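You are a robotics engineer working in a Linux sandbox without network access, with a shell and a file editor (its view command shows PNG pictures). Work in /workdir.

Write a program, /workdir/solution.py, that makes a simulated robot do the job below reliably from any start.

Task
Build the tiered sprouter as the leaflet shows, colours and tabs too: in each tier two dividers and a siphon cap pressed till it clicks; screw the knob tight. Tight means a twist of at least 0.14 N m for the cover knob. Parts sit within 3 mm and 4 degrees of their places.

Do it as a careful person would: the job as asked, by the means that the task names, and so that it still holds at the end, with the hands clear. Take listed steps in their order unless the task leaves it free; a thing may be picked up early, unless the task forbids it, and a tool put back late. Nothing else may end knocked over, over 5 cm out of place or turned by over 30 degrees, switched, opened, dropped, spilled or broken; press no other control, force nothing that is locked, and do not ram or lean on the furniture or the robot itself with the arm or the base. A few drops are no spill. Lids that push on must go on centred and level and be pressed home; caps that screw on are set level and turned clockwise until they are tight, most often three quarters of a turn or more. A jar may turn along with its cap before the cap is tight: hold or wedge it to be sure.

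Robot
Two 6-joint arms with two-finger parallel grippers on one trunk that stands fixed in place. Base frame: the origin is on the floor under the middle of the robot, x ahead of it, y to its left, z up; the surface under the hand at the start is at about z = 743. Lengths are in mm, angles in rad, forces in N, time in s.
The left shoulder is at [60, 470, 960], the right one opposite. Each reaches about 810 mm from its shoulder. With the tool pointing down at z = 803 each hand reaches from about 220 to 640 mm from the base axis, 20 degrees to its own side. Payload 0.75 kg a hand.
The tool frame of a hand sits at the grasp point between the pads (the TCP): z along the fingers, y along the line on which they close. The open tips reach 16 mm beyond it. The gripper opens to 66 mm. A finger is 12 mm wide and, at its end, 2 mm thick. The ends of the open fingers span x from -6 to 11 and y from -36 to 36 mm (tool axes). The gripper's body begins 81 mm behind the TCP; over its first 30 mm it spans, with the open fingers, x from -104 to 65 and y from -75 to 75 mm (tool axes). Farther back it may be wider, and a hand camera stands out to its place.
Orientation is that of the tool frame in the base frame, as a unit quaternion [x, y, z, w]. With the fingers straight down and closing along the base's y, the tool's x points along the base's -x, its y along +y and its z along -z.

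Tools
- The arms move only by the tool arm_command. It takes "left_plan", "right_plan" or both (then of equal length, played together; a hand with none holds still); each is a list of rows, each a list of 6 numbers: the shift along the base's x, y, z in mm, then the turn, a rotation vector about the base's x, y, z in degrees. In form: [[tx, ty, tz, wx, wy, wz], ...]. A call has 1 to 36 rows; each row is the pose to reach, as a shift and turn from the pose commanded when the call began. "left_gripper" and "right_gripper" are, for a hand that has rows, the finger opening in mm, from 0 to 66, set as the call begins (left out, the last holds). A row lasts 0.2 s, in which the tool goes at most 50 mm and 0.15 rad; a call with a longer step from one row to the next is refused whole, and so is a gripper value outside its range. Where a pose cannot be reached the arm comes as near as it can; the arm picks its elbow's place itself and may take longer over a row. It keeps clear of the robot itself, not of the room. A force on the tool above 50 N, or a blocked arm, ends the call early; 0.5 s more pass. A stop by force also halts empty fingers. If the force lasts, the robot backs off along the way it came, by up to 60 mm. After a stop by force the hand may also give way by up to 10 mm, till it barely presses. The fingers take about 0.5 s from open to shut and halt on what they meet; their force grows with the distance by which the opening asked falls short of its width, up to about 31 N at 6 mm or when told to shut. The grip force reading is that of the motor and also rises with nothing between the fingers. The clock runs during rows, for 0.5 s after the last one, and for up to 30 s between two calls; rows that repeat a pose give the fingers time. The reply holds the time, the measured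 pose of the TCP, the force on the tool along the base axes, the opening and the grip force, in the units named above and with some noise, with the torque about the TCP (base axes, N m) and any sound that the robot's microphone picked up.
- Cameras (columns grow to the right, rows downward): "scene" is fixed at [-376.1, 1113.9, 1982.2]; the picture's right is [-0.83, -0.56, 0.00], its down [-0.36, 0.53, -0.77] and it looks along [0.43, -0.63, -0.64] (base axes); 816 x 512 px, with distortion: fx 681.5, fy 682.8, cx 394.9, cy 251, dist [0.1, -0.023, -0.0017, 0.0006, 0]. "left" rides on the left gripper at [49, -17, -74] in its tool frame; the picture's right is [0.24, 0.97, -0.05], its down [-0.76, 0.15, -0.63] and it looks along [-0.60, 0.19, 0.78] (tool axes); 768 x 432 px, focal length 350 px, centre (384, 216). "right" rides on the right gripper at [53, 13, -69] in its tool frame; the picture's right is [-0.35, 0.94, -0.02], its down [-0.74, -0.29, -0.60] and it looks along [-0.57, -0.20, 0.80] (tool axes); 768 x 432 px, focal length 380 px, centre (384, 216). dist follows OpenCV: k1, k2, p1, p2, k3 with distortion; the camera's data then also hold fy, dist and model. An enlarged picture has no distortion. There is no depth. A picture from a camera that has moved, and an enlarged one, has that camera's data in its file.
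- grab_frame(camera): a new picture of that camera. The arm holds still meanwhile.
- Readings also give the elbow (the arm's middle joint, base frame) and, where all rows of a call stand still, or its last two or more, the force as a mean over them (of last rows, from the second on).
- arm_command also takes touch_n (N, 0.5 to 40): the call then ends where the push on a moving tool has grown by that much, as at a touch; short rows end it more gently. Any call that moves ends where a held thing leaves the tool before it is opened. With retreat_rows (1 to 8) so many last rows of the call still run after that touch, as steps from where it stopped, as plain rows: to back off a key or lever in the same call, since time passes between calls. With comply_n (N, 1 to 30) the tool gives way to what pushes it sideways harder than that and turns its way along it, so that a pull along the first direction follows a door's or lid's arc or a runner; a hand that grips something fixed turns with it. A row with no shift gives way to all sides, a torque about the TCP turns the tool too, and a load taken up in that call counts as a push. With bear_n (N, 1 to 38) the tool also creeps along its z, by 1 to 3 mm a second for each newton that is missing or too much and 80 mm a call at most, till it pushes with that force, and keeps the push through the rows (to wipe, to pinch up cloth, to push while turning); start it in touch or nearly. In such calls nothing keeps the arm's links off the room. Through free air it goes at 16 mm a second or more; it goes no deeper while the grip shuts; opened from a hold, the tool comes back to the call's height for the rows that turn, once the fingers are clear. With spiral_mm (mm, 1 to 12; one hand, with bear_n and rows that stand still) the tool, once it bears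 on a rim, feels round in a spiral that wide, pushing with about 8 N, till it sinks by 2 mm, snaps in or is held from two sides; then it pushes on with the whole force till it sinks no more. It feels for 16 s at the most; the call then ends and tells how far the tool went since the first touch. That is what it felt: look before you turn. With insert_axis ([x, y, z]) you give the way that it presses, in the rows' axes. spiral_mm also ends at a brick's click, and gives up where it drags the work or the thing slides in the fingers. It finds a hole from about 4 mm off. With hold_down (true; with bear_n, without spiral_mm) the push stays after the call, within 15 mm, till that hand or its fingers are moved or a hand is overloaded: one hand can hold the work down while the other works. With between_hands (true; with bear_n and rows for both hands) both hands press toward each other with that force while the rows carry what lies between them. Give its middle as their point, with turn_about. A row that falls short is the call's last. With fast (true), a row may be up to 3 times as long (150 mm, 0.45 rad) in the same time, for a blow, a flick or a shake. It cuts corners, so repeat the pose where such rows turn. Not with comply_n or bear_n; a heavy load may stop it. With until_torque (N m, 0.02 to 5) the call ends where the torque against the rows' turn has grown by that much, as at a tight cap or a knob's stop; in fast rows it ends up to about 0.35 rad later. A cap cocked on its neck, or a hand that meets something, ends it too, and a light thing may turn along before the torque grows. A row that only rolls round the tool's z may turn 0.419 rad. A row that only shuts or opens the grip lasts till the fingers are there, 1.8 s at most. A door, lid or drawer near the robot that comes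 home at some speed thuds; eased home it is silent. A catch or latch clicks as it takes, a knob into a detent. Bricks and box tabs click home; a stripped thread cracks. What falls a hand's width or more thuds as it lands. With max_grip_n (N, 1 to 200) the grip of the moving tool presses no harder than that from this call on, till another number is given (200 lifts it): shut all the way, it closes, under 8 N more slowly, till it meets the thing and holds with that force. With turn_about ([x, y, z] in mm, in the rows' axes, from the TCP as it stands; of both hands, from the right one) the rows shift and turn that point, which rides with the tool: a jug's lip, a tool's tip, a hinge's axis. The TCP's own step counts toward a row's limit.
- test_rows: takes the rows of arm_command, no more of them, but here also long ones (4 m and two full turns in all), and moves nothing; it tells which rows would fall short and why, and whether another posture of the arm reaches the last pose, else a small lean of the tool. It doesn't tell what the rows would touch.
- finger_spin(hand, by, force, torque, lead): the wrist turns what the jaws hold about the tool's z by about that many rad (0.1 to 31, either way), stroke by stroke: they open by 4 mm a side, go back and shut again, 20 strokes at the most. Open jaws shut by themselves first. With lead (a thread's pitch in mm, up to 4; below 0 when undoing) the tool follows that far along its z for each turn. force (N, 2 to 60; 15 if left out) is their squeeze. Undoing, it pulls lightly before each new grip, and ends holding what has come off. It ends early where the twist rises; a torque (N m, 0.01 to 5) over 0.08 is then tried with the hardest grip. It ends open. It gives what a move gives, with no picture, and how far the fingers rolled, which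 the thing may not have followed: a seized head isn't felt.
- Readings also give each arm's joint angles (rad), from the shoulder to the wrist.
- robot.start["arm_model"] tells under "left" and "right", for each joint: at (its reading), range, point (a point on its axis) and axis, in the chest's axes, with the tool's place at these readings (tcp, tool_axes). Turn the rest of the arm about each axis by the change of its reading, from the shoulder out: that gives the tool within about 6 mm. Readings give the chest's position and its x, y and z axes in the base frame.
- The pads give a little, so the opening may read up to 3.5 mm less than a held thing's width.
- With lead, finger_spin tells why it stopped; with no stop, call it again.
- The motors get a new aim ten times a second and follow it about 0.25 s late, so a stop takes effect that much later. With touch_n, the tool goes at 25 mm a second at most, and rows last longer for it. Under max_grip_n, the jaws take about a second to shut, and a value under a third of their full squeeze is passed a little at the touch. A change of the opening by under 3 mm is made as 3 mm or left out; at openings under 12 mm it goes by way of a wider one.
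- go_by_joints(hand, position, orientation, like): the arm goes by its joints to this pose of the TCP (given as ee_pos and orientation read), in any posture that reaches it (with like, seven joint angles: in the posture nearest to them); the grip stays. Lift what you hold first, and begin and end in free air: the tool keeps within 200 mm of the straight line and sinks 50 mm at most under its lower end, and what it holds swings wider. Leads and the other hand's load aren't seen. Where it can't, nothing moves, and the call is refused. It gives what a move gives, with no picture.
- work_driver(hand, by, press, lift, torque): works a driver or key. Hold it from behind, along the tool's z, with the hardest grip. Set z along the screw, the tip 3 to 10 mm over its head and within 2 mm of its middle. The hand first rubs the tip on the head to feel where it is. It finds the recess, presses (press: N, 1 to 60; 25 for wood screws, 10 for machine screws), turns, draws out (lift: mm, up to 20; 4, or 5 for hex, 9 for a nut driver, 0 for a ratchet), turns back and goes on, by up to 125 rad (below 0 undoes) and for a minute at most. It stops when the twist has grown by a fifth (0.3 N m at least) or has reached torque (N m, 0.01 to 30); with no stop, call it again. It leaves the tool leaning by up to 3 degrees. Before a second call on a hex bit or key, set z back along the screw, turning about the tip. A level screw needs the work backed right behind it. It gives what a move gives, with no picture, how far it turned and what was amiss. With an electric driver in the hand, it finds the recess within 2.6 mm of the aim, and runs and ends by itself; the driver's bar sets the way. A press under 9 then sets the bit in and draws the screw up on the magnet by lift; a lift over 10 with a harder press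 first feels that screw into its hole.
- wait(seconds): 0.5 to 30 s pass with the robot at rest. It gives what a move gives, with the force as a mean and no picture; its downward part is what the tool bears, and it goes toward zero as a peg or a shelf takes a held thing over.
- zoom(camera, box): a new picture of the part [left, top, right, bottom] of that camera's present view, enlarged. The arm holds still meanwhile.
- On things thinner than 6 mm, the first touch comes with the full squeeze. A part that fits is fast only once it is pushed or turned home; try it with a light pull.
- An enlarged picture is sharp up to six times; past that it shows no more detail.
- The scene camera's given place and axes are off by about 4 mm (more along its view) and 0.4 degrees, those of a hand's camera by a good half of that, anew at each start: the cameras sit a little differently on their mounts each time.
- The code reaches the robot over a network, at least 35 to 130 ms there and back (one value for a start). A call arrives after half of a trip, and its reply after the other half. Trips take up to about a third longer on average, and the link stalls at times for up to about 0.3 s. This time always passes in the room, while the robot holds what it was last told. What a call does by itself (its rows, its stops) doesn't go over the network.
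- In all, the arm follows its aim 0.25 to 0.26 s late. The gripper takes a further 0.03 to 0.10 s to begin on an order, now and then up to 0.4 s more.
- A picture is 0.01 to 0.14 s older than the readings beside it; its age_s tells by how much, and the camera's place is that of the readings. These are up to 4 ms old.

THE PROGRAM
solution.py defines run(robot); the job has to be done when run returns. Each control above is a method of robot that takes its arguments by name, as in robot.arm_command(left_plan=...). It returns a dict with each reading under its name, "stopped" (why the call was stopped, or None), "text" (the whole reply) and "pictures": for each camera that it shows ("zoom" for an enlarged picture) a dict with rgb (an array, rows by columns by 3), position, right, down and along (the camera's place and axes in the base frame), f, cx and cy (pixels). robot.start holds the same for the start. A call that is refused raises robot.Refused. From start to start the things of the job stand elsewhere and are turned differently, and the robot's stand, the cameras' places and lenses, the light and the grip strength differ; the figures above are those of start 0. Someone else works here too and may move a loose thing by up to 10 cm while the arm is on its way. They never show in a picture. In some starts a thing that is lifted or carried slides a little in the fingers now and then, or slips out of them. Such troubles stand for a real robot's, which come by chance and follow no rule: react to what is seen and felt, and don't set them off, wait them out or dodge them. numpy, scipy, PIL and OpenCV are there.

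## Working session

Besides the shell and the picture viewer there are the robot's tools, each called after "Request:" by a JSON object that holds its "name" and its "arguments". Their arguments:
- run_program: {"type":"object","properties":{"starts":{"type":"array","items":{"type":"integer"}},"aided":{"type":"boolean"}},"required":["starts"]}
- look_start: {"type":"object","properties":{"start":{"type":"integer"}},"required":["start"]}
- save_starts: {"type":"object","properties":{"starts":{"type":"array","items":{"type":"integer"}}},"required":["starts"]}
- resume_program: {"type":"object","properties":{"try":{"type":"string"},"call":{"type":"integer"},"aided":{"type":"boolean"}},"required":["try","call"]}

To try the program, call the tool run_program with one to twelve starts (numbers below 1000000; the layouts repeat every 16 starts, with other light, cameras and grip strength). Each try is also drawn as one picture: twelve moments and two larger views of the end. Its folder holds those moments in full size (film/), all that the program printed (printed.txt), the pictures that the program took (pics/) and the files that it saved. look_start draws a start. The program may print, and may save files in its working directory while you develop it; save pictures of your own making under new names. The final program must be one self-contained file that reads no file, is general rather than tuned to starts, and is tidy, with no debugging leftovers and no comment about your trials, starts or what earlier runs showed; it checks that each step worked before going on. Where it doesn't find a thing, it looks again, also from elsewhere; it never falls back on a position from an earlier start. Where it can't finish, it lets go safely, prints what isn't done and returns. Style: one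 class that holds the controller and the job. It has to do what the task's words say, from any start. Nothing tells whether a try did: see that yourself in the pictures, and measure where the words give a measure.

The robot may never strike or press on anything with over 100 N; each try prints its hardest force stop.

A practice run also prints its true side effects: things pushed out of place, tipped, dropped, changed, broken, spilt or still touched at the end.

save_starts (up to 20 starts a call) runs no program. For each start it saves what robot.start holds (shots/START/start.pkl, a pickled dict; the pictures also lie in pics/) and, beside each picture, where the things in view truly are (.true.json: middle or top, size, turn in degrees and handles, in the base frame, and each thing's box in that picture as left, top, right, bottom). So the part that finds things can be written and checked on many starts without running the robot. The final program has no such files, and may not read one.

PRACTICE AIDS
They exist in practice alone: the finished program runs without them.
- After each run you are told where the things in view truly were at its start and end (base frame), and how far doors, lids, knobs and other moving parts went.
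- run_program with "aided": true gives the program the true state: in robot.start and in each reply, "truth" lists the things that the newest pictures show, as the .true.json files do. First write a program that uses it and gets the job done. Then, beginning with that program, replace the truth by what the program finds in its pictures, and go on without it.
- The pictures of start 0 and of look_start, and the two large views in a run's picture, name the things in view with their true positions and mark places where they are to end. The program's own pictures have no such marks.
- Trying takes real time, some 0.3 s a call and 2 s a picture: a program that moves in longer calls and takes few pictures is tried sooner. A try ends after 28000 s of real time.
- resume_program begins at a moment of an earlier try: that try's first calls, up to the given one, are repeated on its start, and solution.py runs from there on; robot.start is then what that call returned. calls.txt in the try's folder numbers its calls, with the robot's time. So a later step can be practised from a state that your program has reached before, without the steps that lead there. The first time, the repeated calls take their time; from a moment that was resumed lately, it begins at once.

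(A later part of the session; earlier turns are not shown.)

View /workdir/tmp/a.png

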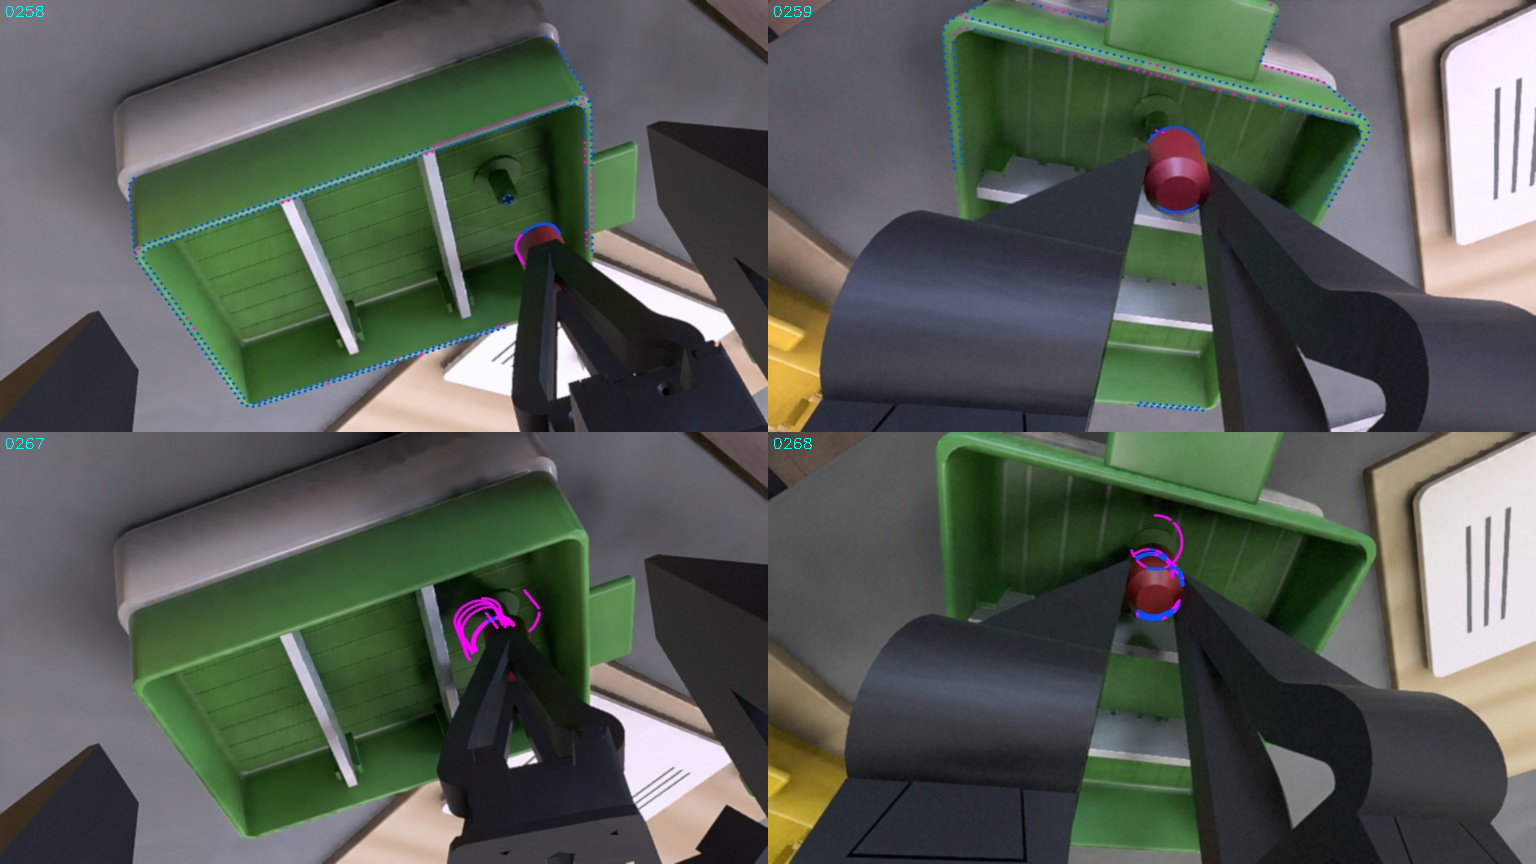

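```bash
cd /workdir && ls . dev tmp && wc -l dev/*.py && cat mk.sh && cat dev/p1.py
```

```text
.:
dev
mk.sh
pics
runs
shots
solution.py
start0
tmp

dev:
dbg.py
fit0.py
kin.py
p1.py
p2.py
p3.py
p4.py
p5.py
p6.py

tmp:
V.pkl
a.png
alb.py
an1.py
b.png
cal.py
cams.py
ed.py
fing.py
geo.py
geo2.py
geo3.py
gm.py
hs.py
hy.py
kerr.py
kerr0.pkl
kerr1.pkl
kerr13.pkl
kerr2.pkl
kn.py
kreg.py
leaf.png
leaf.py
main.txt
mc.py
meas.py
mont.py
o
o1.txt
ov
ov.sh
sc0.png
sc1.png
sol.py
t1.py
top.py
tr.py
util.py
vw.py
   114 dev/dbg.py
   126 dev/fit0.py
    72 dev/kin.py
   441 dev/p1.py
   434 dev/p2.py
   218 dev/p3.py
   137 dev/p4.py
   272 dev/p5.py
    76 dev/p6.py
  1890 total
#!/bin/bash
# mk.sh final | mk.sh [main code] [resume snapshot]
cd /workdir
if [ "$1" = final ]; then cat dev/p[1-9].py > solution.py; else
cat dev/p[1-9].py dev/dbg.py > solution.py
python3 - "${1:-b.build()}" "$2" >> solution.py <<'P'
import sys,os
print('MAIN =',repr(sys.argv[1])); print('RESUME =',repr(os.path.abspath(sys.argv[2]) if sys.argv[2] else None))
P
cp solution.py tmp/sol.py
fi
python3 -c "import runpy; runpy.run_path('solution.py')"
"""Builds the tiered sprouter.

Wire models of the parts are fitted to the hand cameras' pictures. One Kalman filter holds the parts' poses, their
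common size and the errors of both arms and cameras. One hand sets each part in while the other one watches from the
side. Lengths are in mm, angles in rad; poses are 4 x 4 matrices, and a part's origin is the middle of its underside.
"""
from types import SimpleNamespace as Record

import cv2
import numpy as np
from numpy import pi, radians
from numpy.linalg import inv, norm
from scipy.spatial import ConvexHull
from scipy.spatial.transform import Rotation

X, Y, Z = 0, 1, 2


# ---------------------------------------------------------------- geometry

def turn(axis, angle):
    """Rotations about a coordinate axis, one for each angle."""
    pose = np.zeros(np.shape(angle) + (4, 4))
    i, j = (axis + 1) % 3, (axis + 2) % 3
    pose[..., axis, axis] = pose[..., 3, 3] = 1
    pose[..., i, i] = pose[..., j, j] = np.cos(angle)
    pose[..., j, i] = np.sin(angle)
    pose[..., i, j] = -pose[..., j, i]
    return pose


def shift(x=0., y=0., z=0.):
    """Translations, one for each set of coordinates."""
    pose = np.zeros(np.broadcast(x, y, z).shape + (4, 4)) + np.eye(4)
    pose[..., X, 3], pose[..., Y, 3], pose[..., Z, 3] = x, y, z
    return pose


def rigid(axes, position):
    u, _, vt = np.linalg.svd(axes)
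    pose = shift(*position)
    pose[:3, :3] = u @ vt
    return pose


def product(*factors):
    """All products of one pose from each factor."""
    poses = np.eye(4)[None]
    for factor in factors:
        poses = (poses[:, None] @ np.reshape(factor, (-1, 4, 4))).reshape(-1, 4, 4)
    return poses


def nudged(pose, change):
    """The pose shifted by change[:3] and turned about its own origin by change[3:]."""
    moved = pose.copy()
    moved[:3, 3] += change[:3]
    moved[:3, :3] = cv2.Rodrigues(np.array(change[3:], float))[0] @ pose[:3, :3]
    return moved


def change_between(start, end):
    return np.r_[end[:3, 3] - start[:3, 3], Rotation.from_matrix(end[:3, :3] @ start[:3, :3].T).as_rotvec()]


def apply(pose, points):
    points = np.asarray(points, float)
    offset = pose[..., None, :3, 3] if points.ndim > 1 else pose[..., :3, 3]
    return points @ np.swapaxes(pose[..., :3, :3], -1, -2) + offset


def unit(vectors):
    return vectors / np.maximum(norm(vectors, axis=-1, keepdims=True), 1e-9)


def ramp(value, zero, one):
    return np.clip((value - zero) / (one - zero), 0, 1)


def around(count):
    return np.arange(count) * 2 * pi / count


def lean(pose):
    """Angle between a pose's z axis and the upward direction."""
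    return np.arccos(np.clip(pose[..., Z, Z], -1, 1))


def twists(axes, points):
    """Columns (velocity at the room's origin, spin) of unit turns about the given axes through the given points."""
    return np.vstack([np.cross(points, axes).T, axes.T])


def at_point(columns, point):
    """The same twists as columns (velocity at the point, spin)."""
    return np.vstack([columns[:3] + np.cross(columns[3:].T, point).T, columns[3:]])


# ---------------------------------------------------------------- arms

SHOULDERS = {'left': np.array([60., 470., 960.]), 'right': np.array([60., -470., 960.])}
UPPER_ARM, FOREARM, HAND = np.hypot(300, 59.55), 300., 199.7
CROOK = np.arctan2(59.55, 300)
STRETCH = 598.
JOINT_AXES = (Z, Y, Y, X, Y, X)
LOWEST_JOINTS = np.array([-2., -1.6, .2, -1.7, .3, -2.95])
HIGHEST_JOINTS = np.array([2., 1.19, 3.05, 1.7, 2.13, 2.95])
STIFFNESS = 1e3 * np.array([43, 265, 227, 78, 37, 10])
OPEN = 66.
TIP = np.array([3.4, 0., 16.])
DOWN = turn(Y, pi)


def links(shoulder, joints):
    """Frames of the six joints and, last, of the tool."""
    q = np.moveaxis(joints, -1, 0)
    frames = [shift(*shoulder) @ turn(Z, q[0])]
    for step in (turn(Y, q[1] + CROOK), shift(z=UPPER_ARM) @ turn(Y, q[2] - CROOK - pi / 2),
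                 shift(FOREARM) @ turn(X, q[3]), turn(Y, q[4]), turn(X, q[5]), turn(Y, pi / 2) @ shift(z=HAND)):
        frames.append(frames[-1] @ step)
    return frames


def joint_twists(frames):
    return twists(np.array([frame[:3, axis] for frame, axis in zip(frames, JOINT_AXES)]),
                  np.array([frame[:3, 3] for frame in frames[:6]]))


def tool_slopes(frames):
    """How each joint shifts and turns the tool."""
    return at_point(joint_twists(frames), frames[-1][:3, 3])


def levers(frames):
    """How far the hand's weight hangs out from each joint, as a share of the most."""
    hand = apply(frames[-1], (0, 0, -140))
    arms = [frame[..., X, axis] * (frame[..., Y, 3] - hand[..., Y]) - frame[..., Y, axis] * (frame[..., X, 3] - hand[..., X])
            for frame, axis in zip(frames, JOINT_AXES)]
    return np.stack(arms, -1) / (600, 600, 300, 60, 60, 60)


def resting_lags(shoulder, joints):
    """Where each joint comes to rest against its command, having moved up and having moved down."""
    load = levers(links(shoulder, joints))
    return (1e-3 * ((-2.5, -8, -1.5, -2.5, -3.5, -3) + load * (0, 15, 0, 0, 0, 0)),
            1e-3 * ((2.5, 4, 8, 2.5, 4.5, 3) + load * (0, 48, 8, 0, 0, 0)))


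def joints_for(shoulder, pose):
    """Joint angles for tool poses (as near as the arm's length allows), and the stretch that the poses ask for."""
    wrist = pose[..., :3, 3] - HAND * pose[..., :3, Z] - shoulder
    stretch = norm(wrist, axis=-1)
    span = np.clip(stretch, 20, STRETCH + 4)
    waist = np.arctan2(wrist[..., Y], wrist[..., X])
    slope = np.arctan2(norm(wrist[..., :2], axis=-1), wrist[..., Z])
    slope -= np.arccos((UPPER_ARM ** 2 + span ** 2 - FOREARM ** 2) / (2 * UPPER_ARM * span))
    bend = np.arccos((span ** 2 - UPPER_ARM ** 2 - FOREARM ** 2) / (2 * UPPER_ARM * FOREARM))
    rest = turn(Y, pi / 2 - slope - bend) @ turn(Z, -waist) @ pose @ turn(Y, -pi / 2)
    return np.stack([waist, slope - CROOK, bend + CROOK, np.arctan2(rest[..., 1, 0], -rest[..., 2, 0]),
                     np.arccos(np.clip(rest[..., 0, 0], -1, 1)), np.arctan2(rest[..., 0, 1], rest[..., 0, 2])],
                    -1), stretch


def finger_section(depth, side):
    """Corners of a finger's cross-section at some depth from its tip, with the pad at y = 0."""
    wide = min(depth, 56)
    return [[x, side * y, TIP[Z] - depth] for x in (-1.6 - .4 * wide, 8.5 + .28 * wide)
            for y in (.08 * depth, 2.1 + .44 * wide)]


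def hand_spheres(opening, camera):
    """Middles (in the tool frame) and radii of spheres that cover the fingers, the gripper's body and its cameras."""
    spheres = [[0, y, -94, 22] for y in (-60, -30, 0, 30, 60)]
    spheres += [[0, 0, -135, 36], [0, 0, -190, 42], [-78, 0, -130, 36], [*apply(camera, (0, 0, -9)), 15]]
    for side in (-1, 1):
        for depth in (0, 4, 8, 13, 19, 26, 34, 44, 56, 70):
            corners = np.array(finger_section(depth, side)) + (0, side * opening / 2, 0)
            spheres += [[*point, 0] for point in (*corners, (corners[1] + corners[3]) / 2)]
    return np.array(spheres)


# ---------------------------------------------------------------- the parts, at their nominal size

def rounded(half_x, half_y, radius, z, x=0.):
    """Outline of a rectangle with round corners, anticlockwise from above."""
    return np.array([[x + sx * (half_x - radius) + radius * np.cos(a), sy * (half_y - radius) + radius * np.sin(a), z]
                     for k, (sx, sy) in enumerate([(1, 1), (-1, 1), (-1, -1), (1, -1)])
                     for a in np.linspace(0, pi / 2, 5) + k * pi / 2])


def circle(radius, z, x=0., count=40):
    return np.c_[x + radius * np.cos(around(count)), radius * np.sin(around(count)), np.full(count, z)]


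def lathe(*profile, x=0., count=40):
    return np.vstack([circle(radius, z, x, count) for radius, z in profile])


def slab(half_x, half_y, radius, low, high, bevel, x=0.):
    """Corner points of a block with round corners and bevelled edges."""
    steps = [(bevel * (1 - np.cos(a)), bevel * (1 - np.sin(a))) for a in radians([0, 30, 60, 90])]
    return np.vstack([rounded(half_x - inset, half_y - inset, max(radius - inset, .01), z, x)
                      for inset, rise in steps for z in (low + rise, high - rise)])


def block(xs, ys, zs):
    return np.array([[x, y, z] for x in xs for y in ys for z in zs], float)


def tray(half_x, half_y, wall, low, floor, high):
    """Floor and four walls as blocks."""
    xs, ys = (3.5 - half_x, half_x - 3.5), (3.5 - half_y, half_y - 3.5)
    return ([block((1.8 - half_x, half_x - 1.8), (1.8 - half_y, half_y - 1.8), (low, floor))]
            + [block(xs, (side * half_y, side * (half_y - wall)), (low, high)) for side in (-1, 1)]
            + [block((side * half_x, side * (half_x - wall)), ys, (low, high)) for side in (-1, 1)])


def outline(points, tone=None, sure=True):
    """The silhouette of a convex body. Edges that are not sure may be missing in a good picture."""
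    return Record(points=points, closed=True, convex=True, tone=tone, sure=sure)


def border(points, tone=None, sure=True, closed=True):
    """A line on a surface, with the tone (the part's own if left out) on its left-hand side."""
    return Record(points=np.array(points, float), closed=closed, convex=False, tone=tone, sure=sure)


def shape(name, edges, solids, margin=-.5, ridges=None, **traits):
    """A model: edges to look for, and convex solids that hide things (grown by the margin) and stand in the way."""
    faces = [np.unique(ConvexHull(points).equations.round(5), axis=0) for points in solids]
    corners = np.vstack(solids)
    return Record(name=name, edges=edges, solids=solids, margin=margin, ridges=ridges, planes=np.vstack(faces), corners=corners,
                  starts=np.cumsum([0] + [len(planes) for planes in faces[:-1]]), height=corners[:, Z].max(),
                  radius=norm(corners - (0, 0, corners[:, Z].max() / 2), axis=1).max(), **traits)


def pinches(places, tilts):
    """Poses of the fingertips with their lowest point at the places, closing along their y and tilted about it."""
    tilts = radians(tilts)
    return product(places, shift(z=5 * abs(np.sin(tilts))) @ turn(Y, tilts), DOWN)


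def finger(side):
    line = np.array([[15.5, 17.1, -19], [8.2, 2.2, 16.2], [8.7, 0, 16], [-1.5, 0, 16], [-13.8, 3.3, -19]]) * (1, side, 1)
    body = np.vstack([finger_section(depth, side) for depth in (0, 56, 75)])
    return shape(f'finger {side}', [border(line[::side], closed=False)], [body], margin=1.5)


def gripper_body(camera):
    spheres = [sphere for sphere in hand_spheres(0, camera) if sphere[3]]
    return shape('gripper', [], [sphere[:3] + block(*[(-sphere[3], sphere[3])] * 3) for sphere in spheres])


BOTH_WAYS = turn(Z, [0, pi])
UPRIGHT = np.eye(4)
TILTS = (-32, -24, -16, -8, 0, 8, 16, 24, 32)
STEM_X, SLOT_X = 50.1, 24.
LABEL = block(np.linspace(-23, 23, 9), (-59.6,), np.linspace(11, 29, 5))
TAB = block(np.linspace(80, 90, 4), np.linspace(-16, 16, 8), (35.5,))

BASE = shape(
    'base',
    [border(rounded(77.6, 57.6, 5.6, 41.6)), border(rounded(72.9, 52.9, 3, 41.6)[::-1], sure=False),
     outline(np.vstack([slab(77.3, 57.3, 6, 0, 20, 6), slab(78, 58, 6, 20, 42, 1.5)]), sure=False)],
    tray(78, 58, 5, 4, 5, 42) + [block((-72, 72), (-52, 52), (0, 4))], ridges=tray(78, 58, 5, 42, 42, 42)[1:],
    stances=[UPRIGHT], twins=BOTH_WAYS, cell=2.5, yaws=around(90)[:45], gates=(), across=5.5, gape=26.,
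    grips=pinches(product(BOTH_WAYS, [shift(0, 55.3, 19), shift(75.3, 0, 19) @ turn(Z, pi / 2)], BOTH_WAYS), TILTS))
TIER = shape(
    'tier',
    [outline(slab(75, 55, 6, 7.2, 40, 1)), outline(slab(71.3, 51.3, 4, 0, 7.4, 1)),
     outline(slab(9.8, 19.8, 1.5, 31, 35, 1.5, 83), sure=False), border(circle(2, 22, STEM_X)[::-1], sure=False),
     border(rounded(74.8, 54.8, 5.8, 39.6), 'light', False), border(rounded(72.7, 52.7, 3.7, 39.6)[::-1], 'light', False)],
    tray(75, 55, 2.4, 6, 8, 40) + [block((-71, 71), (-51, 51), (0, 8)), block((74, 93), (-20, 20), (31, 35))],
    stances=[UPRIGHT], twins=UPRIGHT[None], cell=3., yaws=around(72), gates=(6,), across=2.4, gape=22.,
    grips=pinches(product([shift(0, 53.8, 19), shift(0, -53.8, 19), shift(-73.8, 0, 19) @ turn(Z, pi / 2)], BOTH_WAYS),
                  TILTS))
COVER = shape(
    'cover',
    [border(rounded(74.8, 54.8, 6, 10))]
    + [border(rounded(1, 30, .01, 10, x)[::-1], sure=False) for x in (-56, -48, -40, 40, 48, 56)],
    [block((-73, 73), (-53, 53), (0, 10)), lathe((11, 9), (11, 21), count=12), lathe((3.5, 20), (3.5, 31), count=8)],
    ridges=tray(75, 55, 5, 10, 10, 10)[1:],
    stances=[UPRIGHT], twins=BOTH_WAYS, cell=2.5, yaws=around(90)[:45], gates=(6,), across=22., gape=42.,
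    grips=pinches(turn(Z, around(16)) @ shift(z=11.5), TILTS[1:-1]))
DIVIDER = shape(
    'divider',
    [border(rounded(2, 51.3, .01, 24)), outline(block((-2, 2), (-51.3, 51.3), (0, 24)), sure=False)],
    [block((-2, 2), (-51.3, 51.3), (0, 24))], ridges=[block((-2, 2), (-51.3, 51.3), (24,))],
    stances=[UPRIGHT], twins=BOTH_WAYS, cell=1.4, yaws=around(180)[:90], gates=(32, 18), across=4., gape=17.,
    grips=pinches(product(shift(0, (-16, 0, 16), 10), turn(Z, [-pi / 2, pi / 2])), TILTS))
CAP = shape(
    'cap',
    [outline(lathe((8, 0), (8, 18), (6, 20))), border(circle(4, 0), 'light')],
    [lathe((8, 0), (8, 18), (6, 20), count=12)],
    stances=[UPRIGHT, shift(-10, 0, 8) @ turn(Y, pi / 2), shift(z=20) @ DOWN], twins=None, cell=.8, yaws=around(24),
    gates=(12,), across=16., gape=30., grips=pinches(turn(Z, around(16)) @ shift(z=10), TILTS))
KNOB = shape(
    'knob',
    [outline(lathe((14.3, 3), (15, 4), (15, 17), (14.4, 18.4), (13, 19)))],
    [lathe((14.3, 3), (15, 4), (15, 17), (13, 19), count=12), lathe((9, 0), (9, 4), count=8)],
    stances=[UPRIGHT, shift(-10, 0, 15) @ turn(Y, pi / 2), shift(z=19) @ DOWN], twins=None, cell=1., yaws=around(24),
    gates=(10,), across=30., gape=48., grips=pinches(turn(Z, around(16)) @ shift(z=6), TILTS) @ shift(TIP[X]))
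FINGERS = {side: finger(side) for side in (-1, 1)}


def depth_in(model, points):
    """How far points in the model's frame lie outside its solids (a lower bound; below zero inside)."""
    heights = points @ model.planes[:, :3].T + model.planes[:, 3]
    return np.maximum.reduceat(heights, model.starts, axis=-1).min(-1)


def hidden_by(model, points, eye):
    """Which points the model's solids hide from the eye (or from an eye each); all in the model's frame."""
    normals, offsets = model.planes[:, :3], model.planes[:, 3] - model.margin
    near, far = points @ normals.T + offsets, eye @ normals.T + offsets
    crossing = near / (near - far + 1e-12)
    enters = np.maximum.reduceat(np.where(near > 0, np.where(far > 0, 2, crossing), 0), model.starts, axis=1)
    leaves = np.minimum.reduceat(np.where((near <= 0) & (far > 0), crossing, 1), model.starts, axis=1)
    return (enters < leaves).any(1)


# ---------------------------------------------------------------- pictures

HUES = {'green': (105, 22, .3), 'yellow': (46, 12, .52), 'orange': (22, 11, .52), 'red': (-3, 15, .5),
        'dark green': (115, 50, .14)}


def tone_measures(rgb, tone):
    """For each pixel: how surely it has the tone (0 to 1), and a value that drops where the tone ends."""
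    hue, saturation, value = np.moveaxis(cv2.cvtColor(np.ascontiguousarray(rgb, 'f4'), cv2.COLOR_RGB2HSV), -1, 0)
    if tone == 'white':
        return ramp(saturation, .42, .26) * ramp(value, 25, 50), .6 * np.log(value + 20) - saturation
    if tone == 'light':
        return np.ones_like(value), np.log(value + 10)
    if tone == 'black':
        return ramp(value, 75, 50), -np.log(value + 10)
    middle, width, least = HUES[tone]
    off = abs((hue - middle + 180) % 360 - 180)
    return (ramp(off, width + 3, width - 3) * ramp(saturation, least - .08, least + .08) * ramp(value, 12, 30),
            saturation * value / (value + 10) * ramp(off, width + 14, width - 6))


def colour_gains(pictures):
    """Gains for red, green and blue that make the nearly grey parts of the pictures grey."""
    colours = np.vstack([np.asarray(rgb, 'f4')[::6, ::6].reshape(-1, 3) for rgb in pictures])
    colours, gains = colours[(colours.min(1) > 50) & (colours.max(1) < 240)], np.ones(3, 'f4')
    for _ in range(3):
        greys = colours[(colours * gains).min(1) > .8 * (colours * gains).max(1)]
        if len(greys) > 200:
            gains = np.median(greys.mean(1, keepdims=True) / greys, 0)
    return gains


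def project(view, points):
    """Pixels and camera coordinates of points in the room."""
    local = apply(inv(view.pose), points)
    return view.centre + view.f * local[..., :2] / np.maximum(local[..., 2:], 1), local


def in_picture(view, pixels, margin=3):
    return ((pixels > margin) & (pixels < np.array(view.size) - 1 - margin)).all(-1)


def edge_points(model, eye, focal, spacing):
    """Points along the model's edges, so many pixels apart as seen from the eye: places, directions, edge numbers."""
    segments, numbers = [], []
    for number, edge in enumerate(model.edges):
        points = edge.points
        if edge.convex:
            ahead = unit(np.clip(eye, points.min(0), points.max(0)) - eye)
            right = unit(np.cross(ahead, (.3, .5, .81)))
            local = (points - eye) @ np.array([right, np.cross(ahead, right), ahead]).T
            flat = 1000 * local[:, :2] / np.maximum(local[:, 2:], .1)
            points = points[cv2.convexHull(flat.astype('f4'), clockwise=True, returnPoints=False)[:, 0]]
        pairs = np.stack([points, np.roll(points, -1, 0)], 1)[:None if edge.closed else -1]
        segments.append(pairs)
        numbers += [number] * len(pairs)
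    first, last = np.moveaxis(np.vstack(segments) - eye, 1, 0)
    lengths = norm(unit(first) - unit(last), axis=1) * focal + 1e-9
    ends = np.cumsum(lengths)
    along = np.arange(spacing / 2, ends[-1], np.clip(ends[-1] / 120, 1.5, spacing))
    i = np.searchsorted(ends, along)
    share = 1 - (ends[i] - along) / lengths[i]
    near, far = share * norm(first[i], axis=1), (1 - share) * norm(last[i], axis=1)
    steps = last[i] - first[i]
    return eye + first[i] + steps * (near / (near + far))[:, None], unit(steps), np.array(numbers)[i]


def edge_evidence(rgb, pixels, normals, tones, reach):
    """Along each outward normal, pixel by pixel: how much it looks like the end of the tone, and where exactly."""
    steps = np.arange(-reach - 6, reach + 7)
    profile = 0
    for aside in (-1.6, 0, 1.6):
        grid = (pixels + aside * normals[:, ::-1] * (1, -1))[:, None] + normals[:, None] * steps[:, None]
        profile += cv2.remap(rgb, grid.astype('f4'), None, cv2.INTER_LINEAR, borderMode=cv2.BORDER_REPLICATE) / 3

    def at(values, offset):
        return values[:, 6 + offset:7 + offset + 2 * reach]

    slope = 2 * norm(np.gradient(profile, axis=1), axis=2)
    before, here, after = at(slope, -1), at(slope, 0), at(slope, 1)
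    places = steps[6:-6] + np.clip((before - after) / (2 * np.minimum(before + after - 2 * here, -1e-3)), -.5, .5)
    sure, level = np.zeros((2,) + slope.shape)
    for tone in set(tones):
        sure[tones == tone], level[tones == tone] = tone_measures(profile[tones == tone], tone)
    drop = sum(weight * (at(level, -k) - at(level, k)) for k, weight in enumerate((.25, .25, .2, .1, .1, .1), 1))
    drop = np.clip(drop / np.clip(.8 * drop.max(1, keepdims=True), .12, .45), 0, 1)
    peaks = (here >= before) & (here > after)
    return peaks * here ** 2 / (here ** 2 + 50) * np.maximum(at(sure, -4), at(sure, -2)) * drop ** 2, places


def best_slide(evidence, normals, reach):
    """The shift in the picture that brings most points of an outline onto edges."""
    width = 2 * (reach // 10) + 3
    spread = cv2.blur(cv2.dilate(evidence.astype('f4'), np.ones((1, width))), (width, 1))
    slides = np.mgrid[-reach:reach + 1:2, -reach:reach + 1:2].reshape(2, -1).T
    slides = slides[norm(slides, axis=1) <= reach]
    votes = spread[np.arange(len(normals)), np.rint(slides @ normals.T).astype(int) + reach].sum(1)
    return slides[np.argmax(votes * (1 - .2 * (slides ** 2).sum(1) / reach ** 2))]


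def support(weights, normals):
    """The share of an outline that was found, weighing the direction in which least of it was found."""
    if len(weights) < 8:
        return 0.
    facing = (normals @ np.array([np.cos(around(16)[:8]), np.sin(around(16)[:8])])) ** 4
    return (weights.mean() + ((weights @ facing + weights.mean()) / (facing.sum(0) + 1)).min()) / 2


def fill_hull(image, points, value):
    hull = cv2.convexHull(np.rint(np.clip(points, -4000, 4000) * 8).astype('i4'))
    cv2.fillConvexPoly(image, hull, value, shift=3)


def from_above(view, image, low, high, cell, z):
    """The image as it would lie on the level z between two corners (x, y): rows run along x, columns along y."""
    x, y = np.meshgrid(np.arange(low[X], high[X], cell), np.arange(low[Y], high[Y], cell), indexing='ij')
    pixels = project(view, np.dstack([x, y, np.full_like(x, z)]))[0]
    return cv2.remap(image.astype('f4'), np.clip(pixels, -9, 9999).astype('f4'), None, cv2.INTER_LINEAR)
```

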